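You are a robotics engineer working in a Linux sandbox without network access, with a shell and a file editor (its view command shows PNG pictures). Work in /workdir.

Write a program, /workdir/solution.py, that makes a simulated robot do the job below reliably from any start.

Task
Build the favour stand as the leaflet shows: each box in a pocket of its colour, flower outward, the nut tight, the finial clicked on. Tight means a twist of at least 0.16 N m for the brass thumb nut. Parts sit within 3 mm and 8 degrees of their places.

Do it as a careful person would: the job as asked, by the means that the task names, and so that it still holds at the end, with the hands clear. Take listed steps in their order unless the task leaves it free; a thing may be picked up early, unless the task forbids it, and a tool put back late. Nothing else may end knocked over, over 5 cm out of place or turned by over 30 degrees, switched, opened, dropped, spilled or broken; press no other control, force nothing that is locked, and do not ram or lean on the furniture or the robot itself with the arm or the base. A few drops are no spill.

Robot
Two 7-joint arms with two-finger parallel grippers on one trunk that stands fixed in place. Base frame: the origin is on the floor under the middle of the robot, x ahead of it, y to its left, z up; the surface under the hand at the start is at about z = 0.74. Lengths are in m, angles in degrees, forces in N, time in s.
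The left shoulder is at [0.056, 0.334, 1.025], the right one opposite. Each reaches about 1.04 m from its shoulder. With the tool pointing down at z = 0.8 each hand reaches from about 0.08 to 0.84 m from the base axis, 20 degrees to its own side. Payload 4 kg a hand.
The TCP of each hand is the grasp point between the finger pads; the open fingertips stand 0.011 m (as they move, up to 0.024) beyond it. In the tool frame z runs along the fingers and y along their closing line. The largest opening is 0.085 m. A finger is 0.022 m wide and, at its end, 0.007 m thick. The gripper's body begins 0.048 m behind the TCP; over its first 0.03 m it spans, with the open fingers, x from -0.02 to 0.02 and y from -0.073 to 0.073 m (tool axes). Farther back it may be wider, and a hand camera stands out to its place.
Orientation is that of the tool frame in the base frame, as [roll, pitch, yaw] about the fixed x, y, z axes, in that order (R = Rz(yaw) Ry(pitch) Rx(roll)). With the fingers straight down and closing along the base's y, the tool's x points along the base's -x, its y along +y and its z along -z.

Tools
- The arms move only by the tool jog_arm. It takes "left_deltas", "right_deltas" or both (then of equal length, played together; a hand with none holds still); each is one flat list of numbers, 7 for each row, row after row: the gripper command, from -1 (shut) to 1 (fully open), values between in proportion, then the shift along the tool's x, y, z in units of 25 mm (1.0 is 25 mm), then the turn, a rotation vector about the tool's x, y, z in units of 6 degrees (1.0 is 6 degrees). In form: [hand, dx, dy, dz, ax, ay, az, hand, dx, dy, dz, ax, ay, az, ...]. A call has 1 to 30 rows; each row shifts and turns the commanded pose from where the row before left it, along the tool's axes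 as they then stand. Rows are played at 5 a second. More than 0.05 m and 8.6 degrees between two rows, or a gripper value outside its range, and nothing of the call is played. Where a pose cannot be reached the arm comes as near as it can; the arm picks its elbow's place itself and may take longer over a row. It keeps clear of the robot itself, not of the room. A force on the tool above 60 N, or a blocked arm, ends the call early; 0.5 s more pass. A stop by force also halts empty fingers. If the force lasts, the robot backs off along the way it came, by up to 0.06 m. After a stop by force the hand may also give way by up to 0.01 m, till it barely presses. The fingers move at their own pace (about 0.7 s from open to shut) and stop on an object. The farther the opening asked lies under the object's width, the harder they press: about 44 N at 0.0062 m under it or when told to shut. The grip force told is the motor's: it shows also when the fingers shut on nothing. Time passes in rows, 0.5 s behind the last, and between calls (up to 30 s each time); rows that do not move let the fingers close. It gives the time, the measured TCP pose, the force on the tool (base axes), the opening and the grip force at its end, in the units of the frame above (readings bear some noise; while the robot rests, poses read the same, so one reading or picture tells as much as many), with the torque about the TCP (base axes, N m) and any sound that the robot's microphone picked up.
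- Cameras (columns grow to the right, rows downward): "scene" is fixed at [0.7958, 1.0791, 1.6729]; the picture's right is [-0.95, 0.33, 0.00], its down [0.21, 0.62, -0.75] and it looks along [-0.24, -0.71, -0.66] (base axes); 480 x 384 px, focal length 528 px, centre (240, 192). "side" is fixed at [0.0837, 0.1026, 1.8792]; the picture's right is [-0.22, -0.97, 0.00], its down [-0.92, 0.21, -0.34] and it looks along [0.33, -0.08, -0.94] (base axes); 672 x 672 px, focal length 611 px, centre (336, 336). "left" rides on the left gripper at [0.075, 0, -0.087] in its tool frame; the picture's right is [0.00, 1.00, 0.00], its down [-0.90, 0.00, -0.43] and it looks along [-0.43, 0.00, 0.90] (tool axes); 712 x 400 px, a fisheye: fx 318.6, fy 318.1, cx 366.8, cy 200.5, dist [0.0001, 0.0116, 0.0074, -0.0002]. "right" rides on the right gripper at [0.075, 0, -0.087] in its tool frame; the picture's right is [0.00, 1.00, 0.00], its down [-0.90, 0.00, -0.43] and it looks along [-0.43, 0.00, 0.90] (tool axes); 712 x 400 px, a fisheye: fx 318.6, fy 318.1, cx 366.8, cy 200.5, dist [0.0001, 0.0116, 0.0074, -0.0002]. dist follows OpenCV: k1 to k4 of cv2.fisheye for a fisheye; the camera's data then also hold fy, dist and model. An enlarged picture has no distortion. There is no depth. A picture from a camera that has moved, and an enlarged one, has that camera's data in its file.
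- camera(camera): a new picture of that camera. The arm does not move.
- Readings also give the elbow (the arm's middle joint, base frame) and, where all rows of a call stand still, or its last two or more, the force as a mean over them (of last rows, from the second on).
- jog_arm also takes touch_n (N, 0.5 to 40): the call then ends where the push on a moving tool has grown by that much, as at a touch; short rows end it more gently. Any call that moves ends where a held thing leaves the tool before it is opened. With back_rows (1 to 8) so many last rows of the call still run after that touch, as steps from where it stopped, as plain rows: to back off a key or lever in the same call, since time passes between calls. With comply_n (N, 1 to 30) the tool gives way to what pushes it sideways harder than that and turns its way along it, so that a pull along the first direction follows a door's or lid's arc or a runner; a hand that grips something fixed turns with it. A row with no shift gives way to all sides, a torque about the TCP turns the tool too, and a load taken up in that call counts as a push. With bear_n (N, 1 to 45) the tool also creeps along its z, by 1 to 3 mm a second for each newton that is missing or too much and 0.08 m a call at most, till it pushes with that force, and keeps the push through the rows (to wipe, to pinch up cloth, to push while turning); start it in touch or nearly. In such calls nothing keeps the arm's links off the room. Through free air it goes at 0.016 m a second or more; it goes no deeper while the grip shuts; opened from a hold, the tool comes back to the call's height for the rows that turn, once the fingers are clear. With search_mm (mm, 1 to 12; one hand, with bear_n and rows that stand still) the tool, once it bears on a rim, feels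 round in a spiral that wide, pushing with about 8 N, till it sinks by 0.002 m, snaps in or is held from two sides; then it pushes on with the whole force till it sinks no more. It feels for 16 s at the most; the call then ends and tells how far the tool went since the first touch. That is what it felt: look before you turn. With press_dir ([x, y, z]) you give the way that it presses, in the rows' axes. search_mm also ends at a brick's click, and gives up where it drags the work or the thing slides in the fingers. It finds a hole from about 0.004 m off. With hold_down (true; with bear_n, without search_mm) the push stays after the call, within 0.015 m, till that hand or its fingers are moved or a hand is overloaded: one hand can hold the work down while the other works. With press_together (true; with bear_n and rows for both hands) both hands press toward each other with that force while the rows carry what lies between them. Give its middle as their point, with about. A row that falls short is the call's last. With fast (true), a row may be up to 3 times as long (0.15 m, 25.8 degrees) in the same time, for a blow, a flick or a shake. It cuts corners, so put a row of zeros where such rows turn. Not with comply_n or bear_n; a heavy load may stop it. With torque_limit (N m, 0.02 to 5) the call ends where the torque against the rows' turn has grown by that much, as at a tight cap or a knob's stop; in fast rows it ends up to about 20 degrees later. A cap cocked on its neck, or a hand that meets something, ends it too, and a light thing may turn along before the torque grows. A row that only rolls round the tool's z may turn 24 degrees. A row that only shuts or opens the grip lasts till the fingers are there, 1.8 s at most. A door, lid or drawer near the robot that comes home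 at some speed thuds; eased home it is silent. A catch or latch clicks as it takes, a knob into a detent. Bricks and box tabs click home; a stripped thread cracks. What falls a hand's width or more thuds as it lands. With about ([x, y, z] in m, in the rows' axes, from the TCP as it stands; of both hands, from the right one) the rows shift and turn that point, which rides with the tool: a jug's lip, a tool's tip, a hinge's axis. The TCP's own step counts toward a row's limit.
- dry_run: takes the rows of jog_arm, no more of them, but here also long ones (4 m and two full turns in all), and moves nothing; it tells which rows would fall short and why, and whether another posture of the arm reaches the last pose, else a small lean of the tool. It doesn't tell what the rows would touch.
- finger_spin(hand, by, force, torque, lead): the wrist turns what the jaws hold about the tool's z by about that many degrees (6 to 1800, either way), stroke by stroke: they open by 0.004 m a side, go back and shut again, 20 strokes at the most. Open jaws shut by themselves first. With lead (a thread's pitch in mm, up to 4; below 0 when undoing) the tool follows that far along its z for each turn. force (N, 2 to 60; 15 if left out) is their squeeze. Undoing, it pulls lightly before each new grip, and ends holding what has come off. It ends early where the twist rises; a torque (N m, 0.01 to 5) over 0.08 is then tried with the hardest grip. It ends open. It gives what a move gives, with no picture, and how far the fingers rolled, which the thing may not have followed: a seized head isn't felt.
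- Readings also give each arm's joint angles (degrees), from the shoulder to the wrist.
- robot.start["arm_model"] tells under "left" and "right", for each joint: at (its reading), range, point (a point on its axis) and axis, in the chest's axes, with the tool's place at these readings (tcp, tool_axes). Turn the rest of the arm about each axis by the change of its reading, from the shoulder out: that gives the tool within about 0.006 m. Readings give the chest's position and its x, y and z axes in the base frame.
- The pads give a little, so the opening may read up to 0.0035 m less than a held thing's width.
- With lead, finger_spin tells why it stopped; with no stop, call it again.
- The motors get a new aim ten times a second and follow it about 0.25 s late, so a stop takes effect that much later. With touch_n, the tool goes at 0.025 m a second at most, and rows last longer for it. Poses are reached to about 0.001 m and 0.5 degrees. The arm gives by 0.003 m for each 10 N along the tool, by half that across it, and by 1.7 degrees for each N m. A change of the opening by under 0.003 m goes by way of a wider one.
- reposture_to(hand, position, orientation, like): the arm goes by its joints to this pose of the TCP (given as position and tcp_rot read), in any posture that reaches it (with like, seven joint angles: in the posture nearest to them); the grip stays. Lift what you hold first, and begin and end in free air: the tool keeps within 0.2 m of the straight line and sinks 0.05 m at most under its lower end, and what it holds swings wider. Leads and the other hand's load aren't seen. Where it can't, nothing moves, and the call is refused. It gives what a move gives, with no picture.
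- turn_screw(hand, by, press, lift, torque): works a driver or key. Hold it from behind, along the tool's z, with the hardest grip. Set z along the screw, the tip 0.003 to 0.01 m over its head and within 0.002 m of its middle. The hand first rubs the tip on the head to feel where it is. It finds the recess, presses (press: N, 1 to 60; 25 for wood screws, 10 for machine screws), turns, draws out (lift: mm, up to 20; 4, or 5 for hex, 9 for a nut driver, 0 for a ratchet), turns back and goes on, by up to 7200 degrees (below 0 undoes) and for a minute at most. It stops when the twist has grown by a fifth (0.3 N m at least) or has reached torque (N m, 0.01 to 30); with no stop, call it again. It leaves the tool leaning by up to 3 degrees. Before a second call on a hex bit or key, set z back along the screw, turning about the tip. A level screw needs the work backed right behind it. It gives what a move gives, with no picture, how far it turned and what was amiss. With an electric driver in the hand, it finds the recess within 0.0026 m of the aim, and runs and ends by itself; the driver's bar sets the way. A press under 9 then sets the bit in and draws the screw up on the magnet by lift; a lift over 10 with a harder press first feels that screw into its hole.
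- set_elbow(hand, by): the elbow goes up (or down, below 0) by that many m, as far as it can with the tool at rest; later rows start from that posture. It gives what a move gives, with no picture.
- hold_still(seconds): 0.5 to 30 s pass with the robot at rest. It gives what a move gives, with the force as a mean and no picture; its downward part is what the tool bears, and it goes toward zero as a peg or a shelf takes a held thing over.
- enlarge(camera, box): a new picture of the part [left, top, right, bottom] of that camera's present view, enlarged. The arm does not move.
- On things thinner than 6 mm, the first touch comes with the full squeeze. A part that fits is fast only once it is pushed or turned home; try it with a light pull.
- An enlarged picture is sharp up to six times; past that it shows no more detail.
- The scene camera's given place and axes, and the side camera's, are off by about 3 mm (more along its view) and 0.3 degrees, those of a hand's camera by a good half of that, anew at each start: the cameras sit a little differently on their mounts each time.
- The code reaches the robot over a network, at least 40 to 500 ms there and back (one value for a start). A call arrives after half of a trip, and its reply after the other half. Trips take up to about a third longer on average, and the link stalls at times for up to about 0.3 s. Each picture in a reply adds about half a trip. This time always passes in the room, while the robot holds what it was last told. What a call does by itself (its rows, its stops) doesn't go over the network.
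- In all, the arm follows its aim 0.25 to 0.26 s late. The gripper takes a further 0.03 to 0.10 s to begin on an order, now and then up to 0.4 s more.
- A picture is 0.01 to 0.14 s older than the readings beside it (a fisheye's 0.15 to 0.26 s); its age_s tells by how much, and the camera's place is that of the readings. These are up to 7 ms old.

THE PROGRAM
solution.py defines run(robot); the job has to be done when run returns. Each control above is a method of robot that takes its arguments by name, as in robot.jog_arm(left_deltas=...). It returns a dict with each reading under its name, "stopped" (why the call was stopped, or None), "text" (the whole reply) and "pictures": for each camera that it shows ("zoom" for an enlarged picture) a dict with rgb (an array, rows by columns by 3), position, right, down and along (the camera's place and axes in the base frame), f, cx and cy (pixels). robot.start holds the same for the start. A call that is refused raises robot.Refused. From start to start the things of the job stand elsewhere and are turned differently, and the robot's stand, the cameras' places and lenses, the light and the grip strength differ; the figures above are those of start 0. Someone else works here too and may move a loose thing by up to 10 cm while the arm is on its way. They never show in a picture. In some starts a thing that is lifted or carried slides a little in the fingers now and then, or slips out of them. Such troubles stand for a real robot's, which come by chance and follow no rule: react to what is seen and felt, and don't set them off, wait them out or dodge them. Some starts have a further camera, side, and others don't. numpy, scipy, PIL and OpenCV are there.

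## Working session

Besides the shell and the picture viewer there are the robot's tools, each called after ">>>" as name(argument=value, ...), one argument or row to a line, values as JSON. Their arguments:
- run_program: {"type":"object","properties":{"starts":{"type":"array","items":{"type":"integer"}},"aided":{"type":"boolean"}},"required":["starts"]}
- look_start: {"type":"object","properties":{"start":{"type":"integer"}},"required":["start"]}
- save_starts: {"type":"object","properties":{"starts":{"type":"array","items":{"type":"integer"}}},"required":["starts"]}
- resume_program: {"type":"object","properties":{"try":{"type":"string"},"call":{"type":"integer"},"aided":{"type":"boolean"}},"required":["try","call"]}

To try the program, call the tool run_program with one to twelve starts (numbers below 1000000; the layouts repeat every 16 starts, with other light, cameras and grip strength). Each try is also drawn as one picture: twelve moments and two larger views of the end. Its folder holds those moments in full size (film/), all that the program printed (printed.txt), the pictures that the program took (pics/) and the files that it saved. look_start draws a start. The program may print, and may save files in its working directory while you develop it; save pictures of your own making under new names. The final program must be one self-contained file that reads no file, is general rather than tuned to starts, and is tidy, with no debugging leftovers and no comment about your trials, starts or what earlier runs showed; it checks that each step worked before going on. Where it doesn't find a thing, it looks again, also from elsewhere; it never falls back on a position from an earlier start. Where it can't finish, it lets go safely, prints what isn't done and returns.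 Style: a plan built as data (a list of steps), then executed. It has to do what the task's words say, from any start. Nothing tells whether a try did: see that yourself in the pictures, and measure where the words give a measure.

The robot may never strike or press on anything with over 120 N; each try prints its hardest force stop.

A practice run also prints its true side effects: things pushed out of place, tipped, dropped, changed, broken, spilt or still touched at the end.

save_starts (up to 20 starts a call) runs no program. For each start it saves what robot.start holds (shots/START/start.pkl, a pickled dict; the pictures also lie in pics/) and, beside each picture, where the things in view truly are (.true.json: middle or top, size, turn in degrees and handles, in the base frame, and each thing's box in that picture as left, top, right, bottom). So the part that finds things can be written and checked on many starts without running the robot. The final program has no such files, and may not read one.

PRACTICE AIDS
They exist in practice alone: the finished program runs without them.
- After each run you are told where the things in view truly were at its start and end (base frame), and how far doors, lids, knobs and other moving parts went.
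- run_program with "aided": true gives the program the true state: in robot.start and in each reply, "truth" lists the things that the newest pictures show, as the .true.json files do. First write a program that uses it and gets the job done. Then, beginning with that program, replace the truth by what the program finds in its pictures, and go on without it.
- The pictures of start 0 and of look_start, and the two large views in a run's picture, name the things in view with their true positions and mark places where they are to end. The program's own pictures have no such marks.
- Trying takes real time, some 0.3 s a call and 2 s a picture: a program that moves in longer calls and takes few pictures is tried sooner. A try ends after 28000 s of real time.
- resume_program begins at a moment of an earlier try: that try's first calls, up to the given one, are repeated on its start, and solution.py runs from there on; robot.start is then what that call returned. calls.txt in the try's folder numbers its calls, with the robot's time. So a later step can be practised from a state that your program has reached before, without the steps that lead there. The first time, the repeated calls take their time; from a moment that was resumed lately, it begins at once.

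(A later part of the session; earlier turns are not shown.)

View /workdir/tmp/m.png

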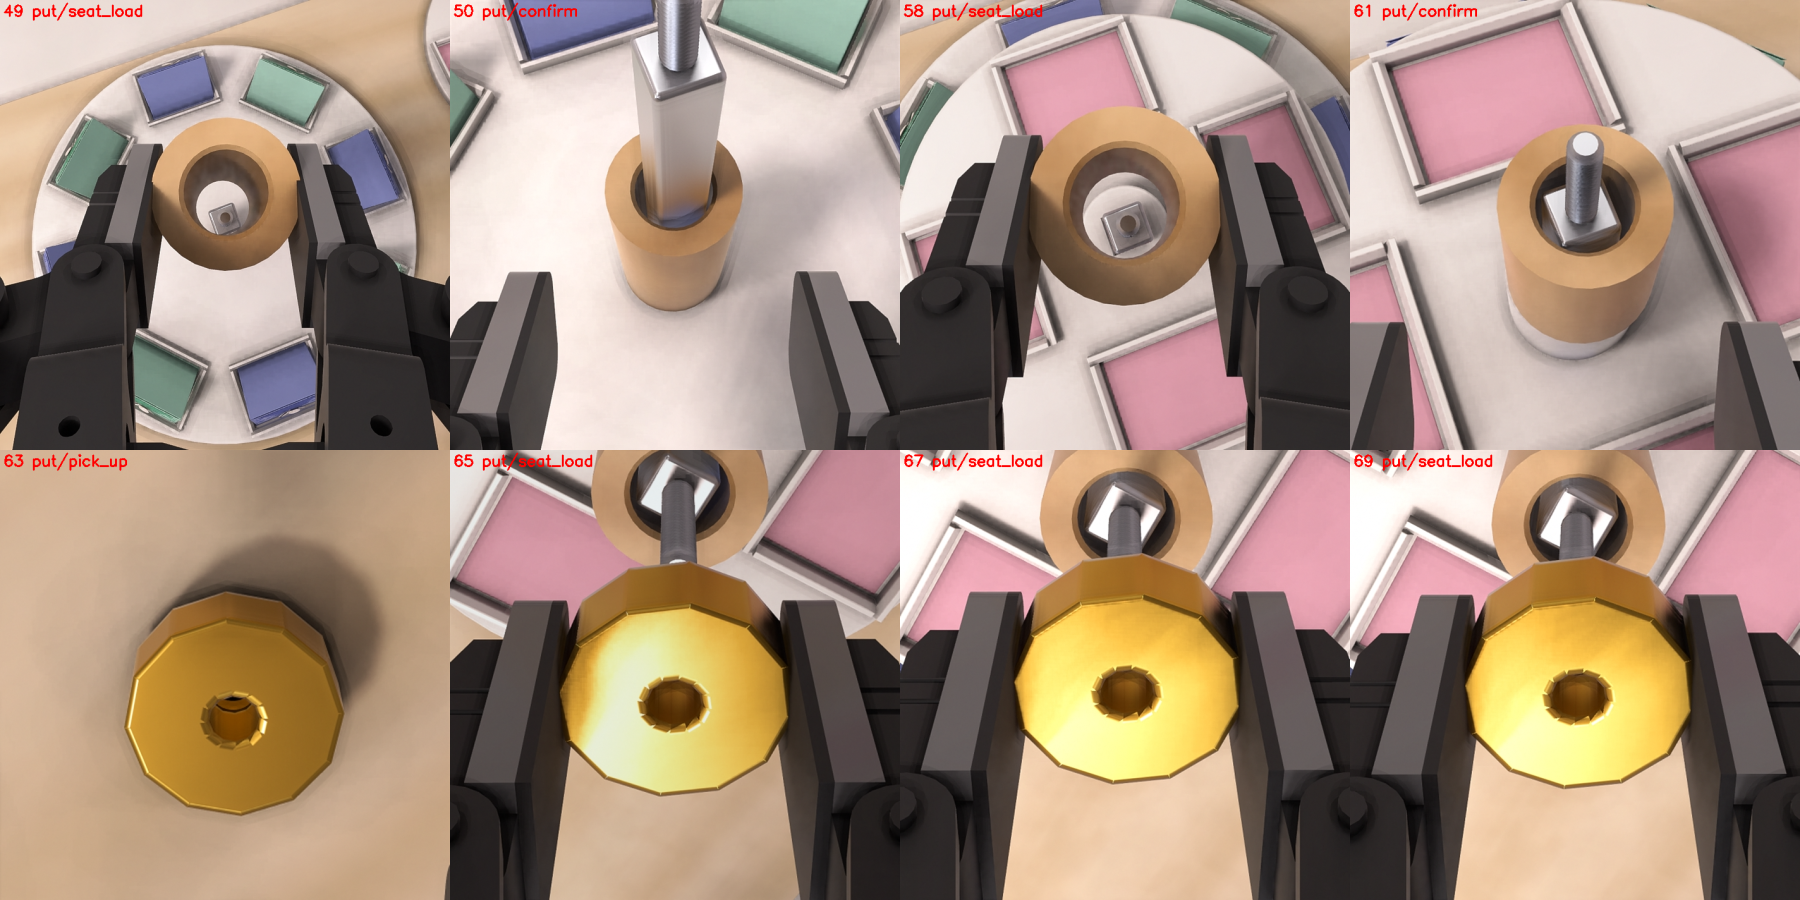

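```bash
cd /workdir; wc -l src/*; cat src/10_frames* src/20_parts*
```

```text
  129 src/10_frames.py
  234 src/20_parts.py
  256 src/30_vision.py
  238 src/35_finding.py
  222 src/40_arm.py
  127 src/50_planning.py
  632 src/60_job.py
 1838 total
"""Builds the favour stand as its leaflet shows.

The hand cameras survey the table, and models of the parts are fitted to the pictures. For each
step of PLAN a planner picks a part, an arm and a grasp that are free of collisions. The part is
looked at before it is gripped, in the hand and once it is seated; whatever turns out otherwise
than expected is looked for and done again.

Lengths are in metres and angles in degrees; a pose is a 4 x 4 matrix in the robot's base frame.
"""
import itertools
from collections import namedtuple
from dataclasses import dataclass
from functools import lru_cache
from operator import itemgetter

import cv2
import numpy as np
from numpy.linalg import inv, norm
from scipy.ndimage import maximum_filter
from scipy.spatial import ConvexHull
from scipy.spatial.transform import Rotation


class Surprise(Exception):
    """Things are not as they were believed to be: look again and retry."""


class Unfinished(Exception):
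    """The job cannot be carried on."""


# ---------------------------------------------------------------------------- geometry

def unit(vectors):
    return vectors / (norm(vectors, axis=-1, keepdims=True) + 1e-12)


def ramp(values, low, high):
    return np.clip((values - low) / (high - low), 0, 1)


def frame(position=(0, 0, 0), rotation=np.eye(3)):
    pose = np.eye(4)
    pose[:3, :3], pose[:3, 3] = rotation, position
    return pose


def shift(x=0.0, y=0.0, z=0.0):
    return frame((x, y, z))


def turn(axis, degrees):
    return frame(rotation=Rotation.from_euler(axis, degrees, degrees=True).as_matrix())


def twist(step):
    """The pose for a shift and a rotation vector (in radians)."""
    return frame(step[:3], Rotation.from_rotvec(step[3:6]).as_matrix())


def apply(pose, points):
    return np.asarray(points) @ pose[:3, :3].T + pose[:3, 3]


def angle(a, b):
    return np.degrees(np.arccos(np.clip(np.dot(unit(a), unit(b)), -1, 1)))


def rotation_between(a, b):
    """The rotation vector, in degrees and in the axes of pose a, that turns it into pose b."""
    return Rotation.from_matrix(a[:3, :3].T @ b[:3, :3]).as_rotvec(degrees=True)


def circle(radius, z, count=24):
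    around = np.arange(count) * 2 * np.pi / count
    return np.column_stack([radius * np.cos(around), radius * np.sin(around), np.full(count, z)])


class Solid:
    """A convex body, given by its corners."""

    def __init__(self, corners, planes=None):
        self.corners = np.asarray(corners, float)
        if planes is None:
            planes = np.unique(ConvexHull(self.corners).equations.round(6), axis=0)
        self.planes = planes
        self.centre = (self.corners.min(0) + self.corners.max(0)) / 2
        self.half = self.corners.max(0) - self.centre
        self.radius = norm(self.corners - self.centre, axis=1).max()

    def at(self, pose):
        normals = self.planes[:, :3] @ pose[:3, :3].T
        offsets = self.planes[:, 3] - normals @ pose[:3, 3]
        return Solid(apply(pose, self.corners), np.column_stack([normals, offsets]))

    def distance(self, points):
        """At least how far the points lie outside."""
        to_faces = (points @ self.planes[:, :3].T + self.planes[:, 3]).max(-1)
        to_bounds = norm((abs(points - self.centre) - self.half).clip(min=0), axis=-1)
        return np.where(to_faces > 0, np.maximum(to_faces, to_bounds), to_faces)

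    def hides(self, eye, points, margin):
        """Which of the points it hides from the eye, if it is grown by the margin."""
        rate = (points - eye) @ self.planes[:, :3].T + 1e-12
        crossing = (margin - self.planes[:, 3] - self.planes[:, :3] @ eye) / rate
        enter = np.where(rate < 0, crossing, 0).max(-1).clip(min=0)
        return enter < np.where(rate > 0, crossing, 1).min(-1).clip(max=1)

    def skin(self, spacing=0.012):
        """Points spread over the surface."""
        points = []
        for a, b, c in self.corners[ConvexHull(self.corners).simplices]:
            n = int(np.ceil(max(norm(b - a), norm(c - a), norm(c - b)) / spacing * 2))
            points += [a + (i * (b - a) + j * (c - a)) / n
                       for i in range(n + 1) for j in range(n + 1 - i)]
        points = np.array(points)
        kept = np.unique(np.round(points / spacing), axis=0, return_index=True)[1]
        return np.vstack([self.corners, points[kept]])


def block(x, y, z):
    return Solid(list(itertools.product(x, y, z)))


def lathe(*profile, count=24):
    """A body of revolution from (radius, height) pairs."""
    return Solid(np.vstack([circle(radius, z, count) for radius, z in profile]))


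# ---------------------------------------------------------------------------- the gripper

DOWN = np.diag([-1.0, 1, -1, 1])
OPEN = 0.085


def fingertip(opening):
    """How far the fingertips stand beyond the TCP."""
    return np.sqrt(0.057 ** 2 - (opening / 2 - 0.0055) ** 2) - 0.033


@lru_cache(maxsize=None)
def fingers(opening):
    half, tip = opening / 2, fingertip(opening)
    knuckle = block((-0.014, 0.014), (half, half + 0.033), (tip - 0.055, tip - 0.041))
    links = block((-0.02, 0.02), (0.01, half + 0.031), (-0.09, -0.07))
    finger = [block((-0.011, 0.011), (half, half + 0.007), (tip - 0.041, tip)),
              block((-0.0075, 0.0075), (half, half + 0.014), (tip - 0.041, tip - 0.007)),
              Solid(np.vstack([knuckle.corners, links.corners]))]
    palm = block((-0.02, 0.02), (-0.042, 0.042), (-0.095, -0.048))
    return finger + [solid.at(turn("z", 180)) for solid in finger] + [palm]


@lru_cache(maxsize=None)
def hand_skin(opening):
    housings = [block((-0.056, -0.03), (-0.016, 0.016), (-0.123, -0.08)),
                block((0.03, 0.098), (-0.014, 0.014), (-0.125, -0.082)),
                block((0.03, 0.08), (-0.046, 0.046), (-0.175, -0.138))]
    return np.vstack([solid.skin() for solid in fingers(opening) + housings])


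# The tool's pose in the part's frame, the part's width there, and how little the grasp is liked.
Grasp = namedtuple("Grasp", "pose width cost")


def grasp(point, beyond, width, pitch, side=np.eye(4), cost=0.0):
    """A grasp from above whose fingertips end that far beyond a point of the part.

    A positive pitch brings the camera over the part; side turns the whole grasp.
    """
    approach = shift(*point) @ side @ DOWN @ turn("y", pitch)
    return Grasp(approach @ shift(z=beyond - fingertip(width)), width, cost)


# ---------------------------------------------------------------------------- the parts

# Points on edges that a camera can see, with each edge's direction and its outer side.
# On the inner side the picture shows the given colour.
Edges = namedtuple("Edges", "colour points tangents outward")


def outline(colour, solid, eye, count=28):
    rays = solid.corners - eye
    axis = unit(solid.centre - eye)
    across = np.linalg.svd(axis[None])[2][1:]
    flat = (rays @ across.T) / (rays @ axis)[:, None]
    hull = cv2.convexHull(flat.astype(np.float32) * 1000, returnPoints=False).ravel()
    hull = np.append(hull, hull[0])
    run = np.append(0, np.cumsum(norm(np.diff(flat[hull], axis=0), axis=1)))
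    place = np.interp((np.arange(count) + 0.5) / count * run[-1], run, np.arange(len(run)))
    side, part = place.astype(int), place[:, None] % 1
    first, last = solid.corners[hull[side]], solid.corners[hull[side + 1]]
    points = first + part * (last - first)
    return Edges(colour, points, unit(last - first), points - solid.centre)


def rim(colour, radius, z, count=20):
    outward = circle(1, 0, count)
    return Edges(colour, circle(radius, z, count), np.cross([0, 0, 1], outward), outward)


def rectangle(colour, pose, half, eye, lip=(0, 0)):
    """The edges of a flat rectangle, or of a lip (out, up) round it where that hides them."""
    eye, sides = apply(inv(pose), eye), []
    for index, outward in enumerate(circle(1, 0, 4)):
        tangent, reach = np.cross([0, 0, 1], outward), half[index % 2]
        middle = outward * reach
        if (eye @ outward - reach) * lip[1] > eye[2] * lip[0]:
            middle = outward * (reach + lip[0]) + [0, 0, lip[1]]
        sides += [(middle + tangent * half[1 - index % 2] * along, tangent, outward)
                  for along in (-0.6, -0.2, 0.2, 0.6)]
    points, tangents, outward = np.array(sides).transpose(1, 0, 2) @ pose[:3, :3].T
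    return Edges(colour, points + pose[:3, 3], tangents, outward)


def yaws(step):
    return [turn("z", degrees) for degrees in range(0, 360, step)]


class Kind:
    """A kind of part. Its frame has the origin under its middle and z up, as it is built in."""

    turns = [np.eye(4)]  # turns about its z that leave it the same
    flips = [np.eye(4)]  # other turns that leave it the same
    rests = [np.eye(4)]  # the ways in which it can lie, the best first
    rough_grasps = []    # good enough to move it about, but not to seat it
    squeeze = 0.01       # how far under its width the fingers are sent
    is_round = False
    bore = 0.0           # the radius of a hole along its z

    def __init__(self, name, colour, solids):
        self.name, self.colour, self.solids = name, colour, solids
        self.patches = [(colour, solid) for solid in solids]
        self.skin = np.vstack([solid.skin() for solid in solids])
        self.height = self.skin[:, 2].max()
        self.middle = np.array([0, 0, self.height / 2])
        self.radius = norm(self.skin - self.middle, axis=1).max()

    def edges(self, eye):
        found = []
        for solid in self.solids:
            edges = outline(self.colour, solid, eye)
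            free = np.ones(len(edges.points), bool)
            for other in self.solids:
                if other is not solid:
                    free &= ~other.hides(eye, 2 * edges.points - eye, 0.0005)
            found.append(Edges(edges.colour, *(array[free] for array in edges[1:])))
        for z, facing in ((0, -unit(eye)[2]), (self.height, unit(eye - 2 * self.middle)[2])):
            if self.bore and facing > 0.25:
                found.append(rim("dark", self.bore, z))
        return found


class Box(Kind):
    """A prism whose ridge runs along y; its flower is on the slope that faces x."""

    squeeze = 0.0033
    rests = [np.eye(4), turn("y", 110), turn("x", 90)]
    flower = shift(0.0085, 0, 0.023) @ turn("y", 70)

    def __init__(self, colour):
        corners = [(x * sign, y, z) for x, z in ((0.017, 0), (0.0003, 0.046))
                   for sign in (-1, 1) for y in (-0.023, 0.023)]
        super().__init__(f"{colour} box", colour, [Solid(corners)])
        self.grasps = [grasp((0, 0, 0.023), 0.009, 0.046, pitch, side, abs(pitch) / 10)
                       for side in yaws(180)
                       for pitch in (0, 8, -8, -11, 14, -14, 23, -23, 33, -33, 45)]
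        self.grasps += [grasp((0, 0, 0.0135), 0, 0.046, pitch, side, 8)
                        for side in yaws(180) for pitch in (-70, -55, 55, 70)]
        # Across the slopes, where the fingertips' lowest corners touch.
        self.rough_grasps = [grasp((0, 0, 0.008 + 0.008 * abs(np.sin(np.radians(pitch)))), 0,
                                   0.0282 + 0.002 * abs(np.sin(np.radians(pitch))), pitch, side, 12)
                             for side in yaws(90)[1::2] for pitch in (0, 20, -20, 35, -35, 50, -50)]


class Tube(Kind):
    turns, is_round, bore, squeeze = yaws(20), True, 0.0089, 0.0045
    rests = [np.eye(4), turn("y", 90)]

    def __init__(self, name, length):
        super().__init__(name, "wood", [lathe((0.016, 0), (0.016, length), count=32)])
        self.flips = [np.eye(4), shift(z=length) @ turn("y", 180)]
        self.grasps = [grasp((0, 0, length - 0.012), beyond, 0.032, pitch, cost=cost)
                       for pitch, beyond, cost in ((41, 0.011, 0), (62, 0.006, 4), (0, 0.011, 6))]


class Nut(Kind):
    turns, is_round, bore = yaws(20), True, 0.003
    flips = [np.eye(4), shift(z=0.012) @ turn("y", 180)]
    rests = [np.eye(4), turn("y", 90)]

    def __init__(self):
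        super().__init__("nut", "brass", [lathe((0.0135, 0), (0.0147, 0.0015), (0.0147, 0.0105),
                                                (0.0135, 0.012))])
        self.grasps = [grasp((0, 0, 0.0025), 0, 0.0295, 0),
                       grasp((0, 0, 0.0065), 0, 0.0295, 22, cost=5)]


class Finial(Kind):
    turns, is_round = yaws(20), True
    rests = [np.eye(4), turn("y", 80), turn("y", 110), turn("y", 150)]

    def __init__(self):
        neck = lathe((0.0088, 0), (0.0088, 0.012))
        head = lathe((0.0095, 0.011), (0.0127, 0.0155), (0.0128, 0.023), (0.008, 0.0275),
                     (0.002, 0.0305))
        super().__init__("finial", "pink", [neck, head])
        self.grasps = [grasp((0, 0, 0.019), beyond, 0.025, pitch, cost=pitch / 8)
                       for pitch, beyond in ((0, 0.009), (22, 0.007), (45, 0.004), (62, 0.003))]


class Plate(Kind):
    """A white disc with a ring of coloured pockets."""

    turns = yaws(90)

    def __init__(self, name, colours, ring, floor, solids):
        super().__init__(name, "white", solids)
        self.floor = floor
        self.pockets = [(colour, yaw @ shift(ring, 0, floor))
                        for colour, yaw in zip(colours, yaws(360 // len(colours)))]
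        patch = block((-0.017, 0.017), (-0.023, 0.023), (-0.0005, 0))
        self.patches = [(colour, patch.at(pose)) for colour, pose in self.pockets]

    def edges(self, eye):
        return [rectangle(colour, pose, (0.017, 0.023), eye, lip=(0.0015, 0.0035))
                for colour, pose in self.pockets]


class Tier(Plate):
    def __init__(self):
        hub = lathe((0.015, 0), (0.015, 0.026))
        super().__init__("upper tier", ["pink"] * 4, 0.056, 0.006,
                         [lathe((0.084, 0), (0.084, 0.006)), hub])
        self.grasps = [grasp((0, 0, 0.019), 0.003, 0.03, pitch, side, abs(pitch - 38) / 5)
                       for pitch in (38, 0) for side in yaws(15)[:6]]


BLUE, MINT, PINK = Box("blue"), Box("mint"), Box("pink")
PILLAR, COLLAR = Tube("long pillar", 0.075), Tube("short collar", 0.04)
TIER, NUT, FINIAL = Tier(), Nut(), Finial()
SHOULDER, STUD_TOP = 0.152, 0.1805  # heights on the base's rod
BASE = Plate("base", ["blue", "mint"] * 4, 0.103, 0.014,
             [lathe((0.131, 0), (0.131, 0.014)), block((-0.006, 0.006), (-0.006, 0.006), (0, STUD_TOP))])
KIT = {BASE: 1, TIER: 1, BLUE: 4, MINT: 4, PINK: 4, FINIAL: 1, NUT: 1, PILLAR: 1, COLLAR: 1}


@dataclass(eq=False)
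class Thing:
    """A part as it is believed to lie."""

    kind: Kind
    pose: np.ndarray
    built: bool = False

    @property
    def middle(self):
        return apply(self.pose, self.kind.middle)

    @property
    def solids(self):
        return [solid.at(self.pose) for solid in self.kind.solids]
```

```bash
cd /workdir; cat src/60_job*
```

```text
# ---------------------------------------------------------------------------- the job

# Where the parts of a kind go: their poses on the parent part; how far above them they first meet
# what they fit into; from how far above they are brought down; and what is done before letting go.
Seating = namedtuple("Seating", "kind parent seats mouth rise finish", defaults=[None])

# Survey poses of the left hand: offset from the board's middle, height, and forward tilt.
SURVEY = [((-0.05, 0.44), 1.05, 5), ((0.11, 0.42), 1.05, 25), ((0.1, 0.27), 1.07, 45),
          ((0.04, 0.08), 1.07, 50), ((-0.03, 0.16), 1.05, 10)]
TIGHT = 0.22  # N m, with a margin over what the task asks for
NUT_HOME = 0.155  # the height of the tightened nut on the base


def looking_down(x, y, z, tilt):
    return shift(x, y, z) @ turn("z", 180) @ DOWN @ turn("y", tilt)


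def furniture(board):
    """The table and what stands round it, placed by the board."""
    far, high = 2.0, (0.5, 2.0)
    around = [block((-far, far), (-far, far), (0.5, TABLE_TOP)),
              block(*np.outer(BOARD_HALF + 0.004, (-1, 1)), (0.7, BOARD_TOP)),
              block((-far, far), (-far, -0.68), high),
              block((0.59, far), (-far, far), high),
              block((-0.1, far), (0.7, far), (0.5, 0.95)),
              block((0.32, far), (0.34, far), (1.05, 2.0)),
              block((0.32, far), (-far, -0.34), (1.05, 2.0))]
    return [solid.at(frame(board)) for solid in around]


def leaflet_solid(pose):
    """The room that the leaflet and its prop take up."""
    height = 0.27
    side = [(-0.01, 0), (0.2, 0), (LEAFLET_LEAN * height - 0.01, height), (0.2, height)]
    return Solid([(x, y, TABLE_TOP + z) for x, z in side for y in (-0.235, 0.235)]).at(pose)


def misfit(thing, seat):
    """How far a thing is from a seat, in metres and in degrees."""
    kind, poses = thing.kind, [thing.pose @ flip for flip in thing.kind.flips]
    if kind.is_round:
        tilt = min(angle(pose[:3, 2], seat[:3, 2]) for pose in poses)
    else:
        tilt = min(norm(rotation_between(thing.pose @ yaw, seat)) for yaw in kind.turns)
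    return norm(thing.middle - apply(seat, kind.middle)), tilt


def is_seated(thing, seat):
    distance, tilt = misfit(thing, seat)
    return distance < 0.0025 and tilt < 7


class Job:
    def __init__(self, robot):
        self.link = Link(robot)
        self.arms = [Arm(self.link, "left"), Arm(self.link, "right")]
        self.trunk = [block((-0.1, 0.17), (-0.48, 0.48), (0.5, 0.747)),
                      block((0.02, 0.1), (-0.04, 0.04), (0.7, 2.0))]
        self.trunk += [lathe((0.05, 0.7), (0.05, 1.06), count=8).at(frame(arm.shoulder * [1, 1, 0]))
                       for arm in self.arms]
        # Till the room has been seen, the hands stay high and near.
        self.room = [block((-2, 2), (-2, 2), (0.5, 0.94)), block((0.7, 2), (-2, 2), (0.5, 2)),
                     block((-2, 2), (-2, -0.58), (0.5, 2))]
        self.board, self.things, self.parking_room = None, [], {}
        self.up_to_date, self.twist = False, 0.0

    # -- what is where

    def built(self, kind=None):
        return [thing for thing in self.things if thing.built and kind in (None, thing.kind)]

    def loose(self, kind=None):
        return [thing for thing in self.things if not thing.built and kind in (None, thing.kind)]

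    def others(self, *things):
        return [thing for thing in self.things if thing not in things]

    def obstacles(self, arm, *ignored):
        """All that an arm has to keep clear of, with the other arm parked."""
        things = [solid for thing in self.others(arm.load, *ignored) for solid in thing.solids]
        return self.room + self.trunk + things + self.parking_room[self.other(arm).name]

    def other(self, arm):
        return self.arms[arm is self.arms[0]]

    def free_seats(self, seating):
        seats = [self.built(seating.parent)[0].pose @ seat for seat in seating.seats]
        return [seat for seat in seats
                if all(misfit(thing, seat)[0] > 0.02 for thing in self.built(seating.kind))]

    # -- getting about

    def travel(self, arm, way, solids=None):
        if solids is None:
            self.park(self.other(arm))
            solids = self.obstacles(arm)
        goal = arm.exact(way.joints, way.pose)
        for stop in route(arm, goal, solids)[:-1]:
            arm.swing(stop)
        arm.swing(goal, way.pose)

    def visit(self, arm, pose):
        """Takes a hand to a pose, if it can get there."""
        way = reach(arm, [pose], arm.width, self.obstacles(arm))
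        if way:
            self.travel(arm, way)
        return way

    def park(self, arm):
        if not arm.parked:
            solids = self.room + self.trunk + self.other(arm).solids
            solids += [solid for thing in self.others(arm.load) for solid in thing.solids]
            pose = looking_down(0.36, 0.36 * arm.side, 1.07, 25)
            self.travel(arm, reach(arm, [pose], arm.width, self.room), solids)
            arm.parked, self.parking_room[arm.name] = True, arm.solids

    # -- looking

    def snapshot(self, arm, *zoom):
        view = arm.look(*zoom)
        view.screen += arm.load.solids if arm.load else []
        return view

    def first_look(self):
        """Parks the hands, and learns the cameras' white and where the table stands."""
        views = []
        for arm in sorted(self.arms, key=lambda arm: -abs(arm.pose[1, 3])):
            self.park(arm)
            own = [arm.first_view, arm.look()]
            balance_white(own)
            views += own
        self.board = find_board(views)
        self.room = furniture(self.board) + [block((self.board[0] + 0.26, 2), (-2, 2), (0.5, 1.02))]

    def sweep(self, offset):
        """Wide views of the whole table from both hands."""
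        views = []
        for arm in sorted(self.arms, key=lambda arm: arm.parked):
            for (x, y), z, tilt in SURVEY:
                x, y = self.board[:2] + offset + [x, y * arm.side]
                if self.visit(arm, looking_down(x, y, z, tilt)):
                    if not arm.load and arm.opening < OPEN:
                        arm.grip(OPEN)
                    views.append(self.snapshot(arm))
            self.park(arm)
            views.append(self.snapshot(arm))
        return views

    def circle_stand(self, arm, rolls):
        """Close views of the stand, with the camera on different sides of it."""
        centre, views = self.built(BASE)[0].pose[:3, 3], []
        x, y = (centre - arm.shoulder)[:2]
        lean = turn("z", np.degrees(np.arctan2(y, x))) @ turn("y", -np.clip(100 * np.hypot(x, y) - 50, 0, 25))
        for roll in rolls:
            pose = frame(centre + [0, 0, 0.035]) @ lean @ turn("z", roll) @ DOWN @ shift(z=-0.235)
            if self.visit(arm, pose):
                views.append(self.snapshot(arm, centre + [0, 0, 0.02], 0.14))
        return views

    def find_stand(self, views):
        """Finds the base, and moves along with it what has been built on it."""
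        stand = self.built()
        if stand:
            result = fit(stand, views, [], stand[0].pose, (0.003, 0.003, 0.0002), (0.02, 0.02, 2))
            if result.support > 0.7:
                self.move_stand(result.motion)
                return True
        base = find_plate(BASE, views, [], [BOARD_TOP])
        if base and stand:
            pose = min((base.pose @ yaw for yaw in BASE.turns),
                       key=lambda pose: norm(rotation_between(pose, stand[0].pose)))
            self.move_stand(pose @ inv(stand[0].pose))
            self.move_stand(fit(stand, views, [], pose, (0.005, 0.005, 0.0002), (0.02, 0.02, 3)).motion)
        elif base:
            base.built, self.things = True, [base]
            close = [view for arm in self.arms[::-1] for view in self.circle_stand(arm, (260, 180, 100))]
            calibrate(base, views + close, [])
        return base is not None

    def move_stand(self, motion):
        for thing in self.built():
            thing.pose = motion @ thing.pose

    def survey(self):
        """Finds everything anew, looking from other places while something is missing."""
        if self.up_to_date:
            return
        if self.board is None:
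            self.first_look()
        views, held = [], [arm.load for arm in self.arms if arm.load]
        for offset in ((0, 0), (0.05, 0.07), (-0.06, -0.07)):
            views = views[-12:] + self.sweep(offset)
            if not self.things:
                for arm in self.arms:
                    balance_white([view for view in views if view.camera is arm.camera])
                self.board = find_board(views)
                self.room = furniture(self.board) + [leaflet_solid(find_leaflet(views, self.board))]
            if self.find_stand(views):
                stand = [thing for thing in self.built() if not self.is_gone(thing, views)]
                area = block((-0.21, 0.5), (-0.69, 0.69), (0, 2)).at(frame(self.board))
                self.things = stand + held + find_parts(views, stand + held, area)
                self.up_to_date = True
                if len(self.things) == sum(KIT.values()):
                    return
        if not self.up_to_date:
            raise Unfinished("the base was not found")

    def is_gone(self, thing, views):
        if isinstance(thing.kind, Plate):
            return False
        share = colour_share(thing, views, self.others(thing))
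        return share is not None and share < 0.2

    def follow_stand(self, view, parent=BASE):
        """Checks on the stand in a close view, and follows it if it has shifted a little."""
        stand = self.built()
        if parent is TIER:
            stand = self.built(TIER) + self.built(PINK)
        result = fit(stand, [view], self.others(*stand), stand[0].pose,
                     (0.002, 0.002, 0.0002), (0.02, 0.02, 2), COARSE[1:])
        if result.count >= 24:
            if result.support < 0.5:
                raise Surprise("the stand is not where it was")
            for thing in self.built():
                turns_along = parent is BASE or thing in stand
                moved = result.motion if turns_along else frame(
                    apply(result.motion, stand[0].middle) - stand[0].middle)
                thing.pose = moved @ thing.pose

    def check_neighbours(self, thing, view):
        for other in self.loose():
            if other is not thing and norm(other.middle - thing.middle) < 0.2 and self.is_gone(other, [view]):
                raise Surprise(f"a {other.kind.name} is not where it was")

    def check_load(self, arm, view):
        """Measures how the part sits in the fingers."""
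        tool, kind, best = arm.pose, arm.load.kind, None
        pads = tool @ shift(z=0.012)
        slides = [shift(x, 0, z) @ turn("y", pitch) for x, z, pitch in
                  sorted(itertools.product((0, -0.007, 0.007), (0, -0.007, 0.007), (0, -15, 15)),
                         key=np.count_nonzero)]
        for slide in slides:
            guess = Thing(kind, pads @ slide @ inv(pads) @ arm.load.pose)
            result = fit([guess], [view], [], pads, (0.002, 0.0005, 0.002), (1, 5, 1), COARSE[1:])
            if best is None or result.support > best[0] + 0.03:
                best = result.support, result.motion @ guess.pose
            if best[0] > 0.8:
                break
        if best[0] > 0.5:
            arm.load.pose = best[1]
            if isinstance(kind, Box):
                face_flower(arm.load, [view], [])
            arm.hold = inv(tool) @ arm.load.pose
        return best[0] > 0.5

    # -- choosing

    def picks(self, thing, grasps):
        found = []
        for arm in self.arms:
            obstacles = self.obstacles(arm, thing)
            found += filter(None, (plan_pick(arm, thing, grasp, obstacles) for grasp in grasps))
        return found

    def endings(self, seating, seat, *ignored):
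        """For each arm and grasp that can bring a part to the seat, what that costs."""
        kind, costs = seating.kind, {}
        for arm in self.arms:
            obstacles = self.obstacles(arm, *ignored)
            for grasp in kind.grasps:
                place = plan_place(arm, inv(grasp.pose), grasp.width,
                                   [seat @ yaw for yaw in kind.turns], seating.rise, obstacles)
                if place:
                    costs[arm, id(grasp)] = place.cost + 2 * arm.parked
        return costs

    def free_spots(self, thing):
        """Places on the board with room round them, the handiest first."""
        half = BOARD_HALF - (0.086 if thing.kind is TIER else 0.045)
        spots = grid(np.linspace(-half[0], half[0], 7), np.linspace(-half[1], half[1], 21), BOARD_TOP)
        spots = spots.reshape(-1, 3) + self.board
        solids = [solid for other in self.others(thing) for solid in other.solids]
        room = gaps(spots[:, None] + [0, 0, 0.008], solids, 0.2).min(1) - thing.kind.radius
        cost = norm(spots[:, :2] - [0.42, 0], axis=1) + 4 * (0.06 - room).clip(min=0)
        return [spots[index] for index in np.argsort(cost) if room[index] > 0.02]

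    def plan_relay(self, thing, picks, wanted):
        """A pick, and a place on the board from which one of the wanted grasps can take over.

        Failing that, a place where the thing at least lies in a better way.
        """
        kind, fallback = thing.kind, None
        obstacles = {arm: self.obstacles(arm, thing) for arm in self.arms}
        takers = [(arm, grasp) for arm in self.arms for grasp in kind.grasps if (arm, id(grasp)) in wanted]
        takers.sort(key=lambda taker: taker[1].cost + wanted[taker[0], id(taker[1])])
        for rest, spot in itertools.product(kind.rests, self.free_spots(thing)[:12]):
            lying = shift(z=-apply(rest, kind.skin)[:, 2].min()) @ rest
            lying = frame(-apply(lying, kind.middle) * [1, 1, 0]) @ lying
            options = []
            for yaw, pick in itertools.product(yaws(30), sorted(picks, key=lambda pick: pick.cost)[:6]):
                place = plan_place(pick.arm, inv(pick.grasp.pose), pick.grasp.width,
                                   [frame(spot) @ yaw @ lying], 0.06, obstacles[pick.arm])
                if place:
                    options.append((pick.cost + place.cost, pick, place.target))
            for _, pick, target in sorted(options, key=lambda option: option[0]):
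                fallback = fallback or (pick, target)
                if not takers or any(plan_pick(arm, Thing(kind, target), grasp, obstacles[arm])
                                     for arm, grasp in takers[:4]):
                    return pick, target
            if fallback and rest is not kind.rests[0]:
                break
        return fallback

    def choose(self, seating):
        """The next pick for a seating, with either its seat or a place on the board."""
        things = self.loose(seating.kind)
        if not things:
            raise Unfinished(f"no {seating.kind.name} was found")
< truncated lines 319-331 >
... key=lambda option: option[0])
            return pick, seat, True
        for thing in sorted(things, key=lambda thing: min([pick.cost for pick in picks[thing]] + [np.inf])):
            picks[thing] = picks[thing] or self.picks(thing, thing.kind.rough_grasps)
            relay = picks[thing] and wanted and self.plan_relay(thing, picks[thing], wanted)
            if relay:
                return (*relay, False)
        # Something is in the way: move the nearest loose thing aside.
        focus = things[0].middle if wanted else self.free_seats(seating)[0][:3, 3]
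        for thing in sorted(self.loose(), key=lambda thing: norm(thing.middle - focus)):
            if (thing is not things[0] or not wanted) and norm(thing.middle - focus) < 0.15:
                relay = self.plan_relay(thing, self.picks(thing, thing.kind.grasps), {})
                if relay:
                    return (*relay, False)
        raise Surprise(f"no way was found to bring the {seating.kind.name} to its place")

    # -- handling

    def pick_up(self, pick):
        """Takes up a part; gives False if a close look calls for another plan."""
        arm, thing, kind = pick.arm, pick.thing, pick.thing.kind
        self.travel(arm, pick.reach)
        arm.grip(pick.opening)
        wide = arm.look()
        self.check_neighbours(thing, wide)
        views = [wide] if isinstance(kind, (Box, Plate)) else [arm.look(thing.middle, kind.radius + 0.015)]
        others = self.others(thing)
        seen, agreed = refit(Thing(kind, thing.pose @ pick.symmetry), views, others,
                             (0.004, 0.004, 0.001), (3, 3, 8))
        if agreed < 0.6:
            raise Surprise(f"the {kind.name} is not where it was")
        seen = settle(seen, agreed, views, others)[0]
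        same = not isinstance(kind, Box) or face_flower(seen, views, others)
        thing.pose, tool = seen.pose, seen.pose @ pick.grasp.pose
        if not same or not reach(arm, [tool @ BACK_OFF, tool], pick.opening, self.obstacles(arm, thing)):
            return False
        arm.glide(tool @ shift(z=-0.04))
        if arm.glide(tool, touch_n=5)["stopped"]:
            arm.glide(arm.pose @ BACK_OFF)
            raise Surprise(f"the fingers met something beside the {kind.name}")
        arm.grip(pick.grasp.width - kind.squeeze)
        if not arm.gripping or abs(arm.width - pick.grasp.width) > 0.004:
            arm.grip(pick.opening)
            arm.glide(arm.pose @ BACK_OFF)
            raise Surprise(f"the fingers did not close on the {kind.name} as expected")
        # The pads have centred the part between them.
        error = inv(tool) @ arm.pose
        arm.load, arm.hold = thing, shift(-error[0, 3], 0, -error[2, 3]) @ inv(pick.grasp.pose)
        base = self.built(BASE)[0].pose
        on_rod = norm((thing.middle - base[:3, 3])[:2]) < 0.015
        rise = max(0.06, on_rod * (base[2, 3] + STUD_TOP + 0.02 - thing.pose[2, 3]))
        arm.glide(shift(z=rise) @ arm.pose)
        return True

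    def let_go(self, arm):
        arm.load = None
        arm.grip(arm.width + 0.011)
        arm.glide(arm.pose @ BACK_OFF)

    def set_aside(self, arm, target=None):
        """Sets the load down on the board."""
        thing = arm.load
        place = target is not None and plan_place(arm, arm.hold, arm.width, [target], 0.06, self.obstacles(arm))
        if not place:
            grasp = Grasp(inv(arm.hold), arm.width, 0)
            relay = self.plan_relay(thing, [Pick(0, arm, thing, None, grasp, None, None)], {})
            if not relay:
                raise Unfinished(f"there is no place to put the {thing.kind.name} down")
            place = plan_place(arm, arm.hold, arm.width, [relay[1]], 0.06, self.obstacles(arm))
        self.travel(arm, place.reach)
        self.check_load(arm, arm.look())
        level = place.target if norm(rotation_between(thing.pose, place.target)) < 25 else (
            shift(z=-0.06) @ thing.pose)
        arm.glide(shift(z=-0.006) @ level @ inv(arm.hold), slow=0.014, touch_n=3)
        self.let_go(arm)

    def align(self, arm, pose, within):
        """Brings the load to a pose, correcting till the readings show it there."""
        for _ in range(4):
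            if arm.glide(pose @ inv(arm.hold), touch_n=5)["stopped"]:
                return False
            if norm((arm.load.pose - pose)[:2, 3]) < within:
                break
        return True

    def seat_load(self, arm, seating, seat):
        """Brings the load to a seat and lowers it home; gives False if it would not go."""
        kind, thing, parent = seating.kind, arm.load, self.built(seating.parent)[0]
        place = plan_place(arm, arm.hold, arm.width, [seat @ yaw for yaw in kind.turns],
                           seating.rise, self.obstacles(arm))
        if not place:
            return False
        on_parent = inv(parent.pose) @ place.target
        self.travel(arm, place.reach)
        for attempt in range(3):
            view = arm.look()
            self.follow_stand(view, seating.parent)
            if not isinstance(kind, Box):
                view = arm.look(thing.middle, kind.radius + 0.012)
            if not self.check_load(arm, view):
                return False
            target = parent.pose @ on_parent
            if not plan_place(arm, arm.hold, arm.width, [target], seating.rise, self.obstacles(arm)):
                return False
            if norm(rotation_between(thing.pose, target)) > 30:
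                return False
            arm.glide(frame(target[:3, 3] * [1, 1, 0] + thing.pose[:3, 3] * [0, 0, 1], target[:3, :3])
                      @ inv(arm.hold))
            if self.align(arm, shift(z=seating.mouth + 0.005) @ target, 0.0004):
                if self.lower(arm, seating, target):
                    return True
            arm.glide(shift(z=seating.rise + target[2, 3] - thing.pose[2, 3]) @ arm.pose)
        return False

    def lower(self, arm, seating, target):
        """Lowers the load, feeling for the way in if it stops short of its seat."""
        def height():
            return arm.load.pose[2, 3] - target[2, 3]

        def down_to(level, slow):
            return arm.glide(shift(z=level) @ target @ inv(arm.hold), slow=slow, touch_n=4)["stopped"]

        if seating.mouth > 0.015 and down_to(seating.mouth - 0.006, 0.012):
            arm.jog(np.zeros((4, 6)), bear_n=6, search_mm=3, press_dir=(-arm.pose[2, :3]).tolist())
            if height() > seating.mouth - 0.003:
                return False
        if seating.finish:
            return seating.finish(self, arm, target)
        down_to(-0.004, 0.012)
        return height() < (0.0025 if isinstance(seating.kind, Box) else seating.mouth - 0.02)

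    def rest_on_thread(self, arm, target):
        """Lets the nut down over the stud's tip, till the thread stops it."""
        arm.glide(shift(z=-0.004) @ target @ inv(arm.hold), slow=0.02, touch_n=4)
        return arm.load.pose[2, 3] < target[2, 3] + 0.005

    def click_on(self, arm, target):
        """Presses the finial down till it is heard to click."""
        reply = arm.glide(shift(z=-0.003) @ target @ inv(arm.hold), slow=0.02, touch_n=4)
        if "snap" not in str(reply.get("heard")):
            reply = arm.jog(np.zeros((6, 6)), bear_n=12, search_mm=3, press_dir=(-arm.pose[2, :3]).tolist())
        return "snap" in str(reply.get("heard"))

    def confirm(self, arm, thing, seating, seat):
        """Looks whether a part that has been let go sits in its seat."""
        kind = thing.kind
        view = arm.look() if isinstance(kind, (Box, Plate)) else arm.look(thing.middle, kind.radius + 0.015)
        guess = Thing(kind, shift(*(seat - thing.pose)[:3, 3]) @ thing.pose)
        seen, agreed = refit(guess, [view], self.others(thing), (0.002, 0.002, 0.001), (3, 3, 4), COARSE[1:])
        if agreed < 0.5 or not is_seated(seen, seat):
            raise Surprise(f"the {kind.name} does not sit in its place")
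        thing.pose, thing.built = seen.pose, True

    # -- the steps

    def put(self, seating):
        """Fills all seats of a seating."""
        for _ in range(6 * len(seating.seats)):
            for seat, thing in itertools.product(self.free_seats(seating), self.loose(seating.kind)):
                held = any(arm.load is thing for arm in self.arms)
                thing.built |= is_seated(thing, seat) and not held and seating.kind is not FINIAL
            if not self.free_seats(seating):
                return
            arm = next((arm for arm in self.arms if arm.load), None)
            if arm:
                self.set_aside(arm)
                continue
            pick, target, is_seat = self.choose(seating)
            if not self.pick_up(pick):
                continue
            if not is_seat:
                self.set_aside(pick.arm, target)
            elif self.seat_load(pick.arm, seating, target):
                self.let_go(pick.arm)
                seat = min(self.free_seats(seating), key=lambda seat: misfit(pick.thing, seat)[0])
                self.confirm(pick.arm, pick.thing, seating, seat)
        raise Unfinished(f"the {seating.kind.name} would not go into its place")

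    def tighten(self):
        """Spins the nut down with the fingers, then measures its twist."""
        if self.twist >= TIGHT:
            return
        nut, base, grasp = self.built(NUT)[0], self.built(BASE)[0], NUT.grasps[0]
        height = max(nut.middle[2] - NUT.middle[2] - base.pose[2, 3], NUT_HOME)
        targets = [base.pose @ shift(z=height) @ yaw for yaw in NUT.turns]
        places = [(plan_place(arm, inv(grasp.pose), 0.04, targets, 0.04, self.obstacles(arm, nut)), arm)
                  for arm in self.arms]
        place, arm = min((pair for pair in places if pair[0]), default=(None, None),
                         key=lambda pair: pair[0].cost + 5 * pair[1].parked)
        if not place:
            raise Surprise("no hand gets at the nut")
        on_base = inv(base.pose) @ place.target
        self.travel(arm, place.reach)
        arm.grip(0.045)
        self.follow_stand(arm.look())
        unloaded = arm.torque()
        if arm.glide(base.pose @ on_base @ grasp.pose, touch_n=5)["stopped"]:
            raise Surprise("the fingers met something beside the nut")
        if height > NUT_HOME + 0.004:  # a first half turn under a light push starts the thread
            arm.grip(grasp.width - 0.003)
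            rows = int(np.clip((arm.joints[6] + 165) / 12, 1, 15))
            arm.jog([[0, 0, 0, 0, 0, 12]] * rows, bear_n=4, torque_limit=0.1)
        for _ in range(5):
            if arm.act("finger_spin", hand=arm.name, by=1800, lead=1, torque=TIGHT)["stopped"]:
                break
        arm.grip(0)
        for _ in range(15):
            arm.jog([[0, 0, 0, 0, 0, 1], np.zeros(6)])
            self.twist = arm.torque() - unloaded
            if self.twist >= TIGHT:
                break
        arm.grip(0.045)
        arm.glide(arm.pose @ BACK_OFF)
        home = base.pose @ shift(z=NUT_HOME)
        seen, agreed = refit(Thing(NUT, home), [arm.look(home[:3, 3], 0.035)], self.others(nut),
                             (0.0005, 0.0005, 0.004), (1, 1, 1))
        nut.pose = seen.pose
        if agreed < 0.5 or not is_seated(nut, home) or self.twist < TIGHT:
            self.twist = 0.0
            raise Surprise("the nut is not down and tight")
        print(f"The nut holds a twist of {self.twist:.2f} N m.")

    def inspect(self):
        """Looks over the finished stand, and takes the hands clear."""
        arm = min(self.arms, key=lambda arm: norm(arm.shoulder - self.built(BASE)[0].middle))
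        views = self.circle_stand(arm, (300, 180, 60))
        self.find_stand(views)
        for seating in SEATINGS:
            if isinstance(seating.kind, Box):
                seats = [self.built(seating.parent)[0].pose @ seat for seat in seating.seats]
                for box in self.built(seating.kind):
                    seen, agreed = refit(box, views, self.others(box), [0.002] * 3, [4] * 3)
                    face_flower(seen, views, self.others(box))
                    box.built = agreed > 0.5 and any(is_seated(seen, seat) for seat in seats)
        if self.loose():
            raise Surprise("a box does not sit in its pocket")
        self.park(arm)

    def recover(self):
        """Takes empty hands up and away from the work after a surprise."""
        self.up_to_date = False
        for arm in self.arms:
            if not arm.parked and arm.pose[2, 3] < 0.97:
                arm.glide(shift(z=0.04) @ arm.pose)

    def give_up(self):
        """Puts down what is held and takes the hands clear, as far as that can be done."""
        for arm in self.arms:
            try:
                if arm.load:
                    self.set_aside(arm)
                self.park(arm)
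            except (Surprise, Unfinished) as trouble:
                print(f"While clearing up: {trouble}.")


def in_pockets(kind, plate):
    return Seating(kind, plate, [pose for colour, pose in plate.pockets if colour == kind.colour],
                   mouth=0.006, rise=0.065)


def on_rod(kind, height, meets, finish=None):
    return Seating(kind, BASE, [shift(z=height)], meets - height, STUD_TOP + 0.02 - height, finish)


SEATINGS = [in_pockets(BLUE, BASE), in_pockets(MINT, BASE), in_pockets(PINK, TIER)]
Step = namedtuple("Step", "words action arguments", defaults=[()])
PLAN = [
    Step("find the base and the parts", Job.survey),
    Step("four blue boxes in the blue pockets", Job.put, [SEATINGS[0]]),
    Step("four mint boxes in the mint pockets", Job.put, [SEATINGS[1]]),
    Step("the long pillar on the rod", Job.put, [on_rod(PILLAR, 0.014, SHOULDER)]),
    Step("the upper tier on the rod", Job.put, [on_rod(TIER, 0.089, SHOULDER)]),
    Step("the short collar on the rod", Job.put, [on_rod(COLLAR, 0.115, SHOULDER)]),
    Step("the nut on the stud", Job.put, [on_rod(NUT, 0.161, STUD_TOP, Job.rest_on_thread)]),
    Step("the nut tight", Job.tighten),
    Step("four pink boxes in the pink pockets", Job.put, [SEATINGS[2]]),
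    Step("the finial clicked on", Job.put, [on_rod(FINIAL, 0.172, STUD_TOP, Job.click_on)]),
    Step("a last look, and the hands clear", Job.inspect),
]
SETBACKS = 12


def run(robot):
    """Works through the plan. After a surprise it starts over; steps that are done pass at once."""
    job, done = Job(robot), 0
    for setback in range(SETBACKS):
        try:
            if setback:
                job.recover()
            for index, step in enumerate(PLAN):
                step.action(job, *step.arguments)
                done = max(done, index + 1)
            print("The favour stand is built.")
            return
        except Surprise as surprise:
            print(f"Looking again: {surprise}.")
        except Unfinished as trouble:
            print(f"Cannot go on: {trouble}.")
            break
    job.give_up()
    print("Not done: " + "; ".join(step.words for step in PLAN[done:]) + ".")
```

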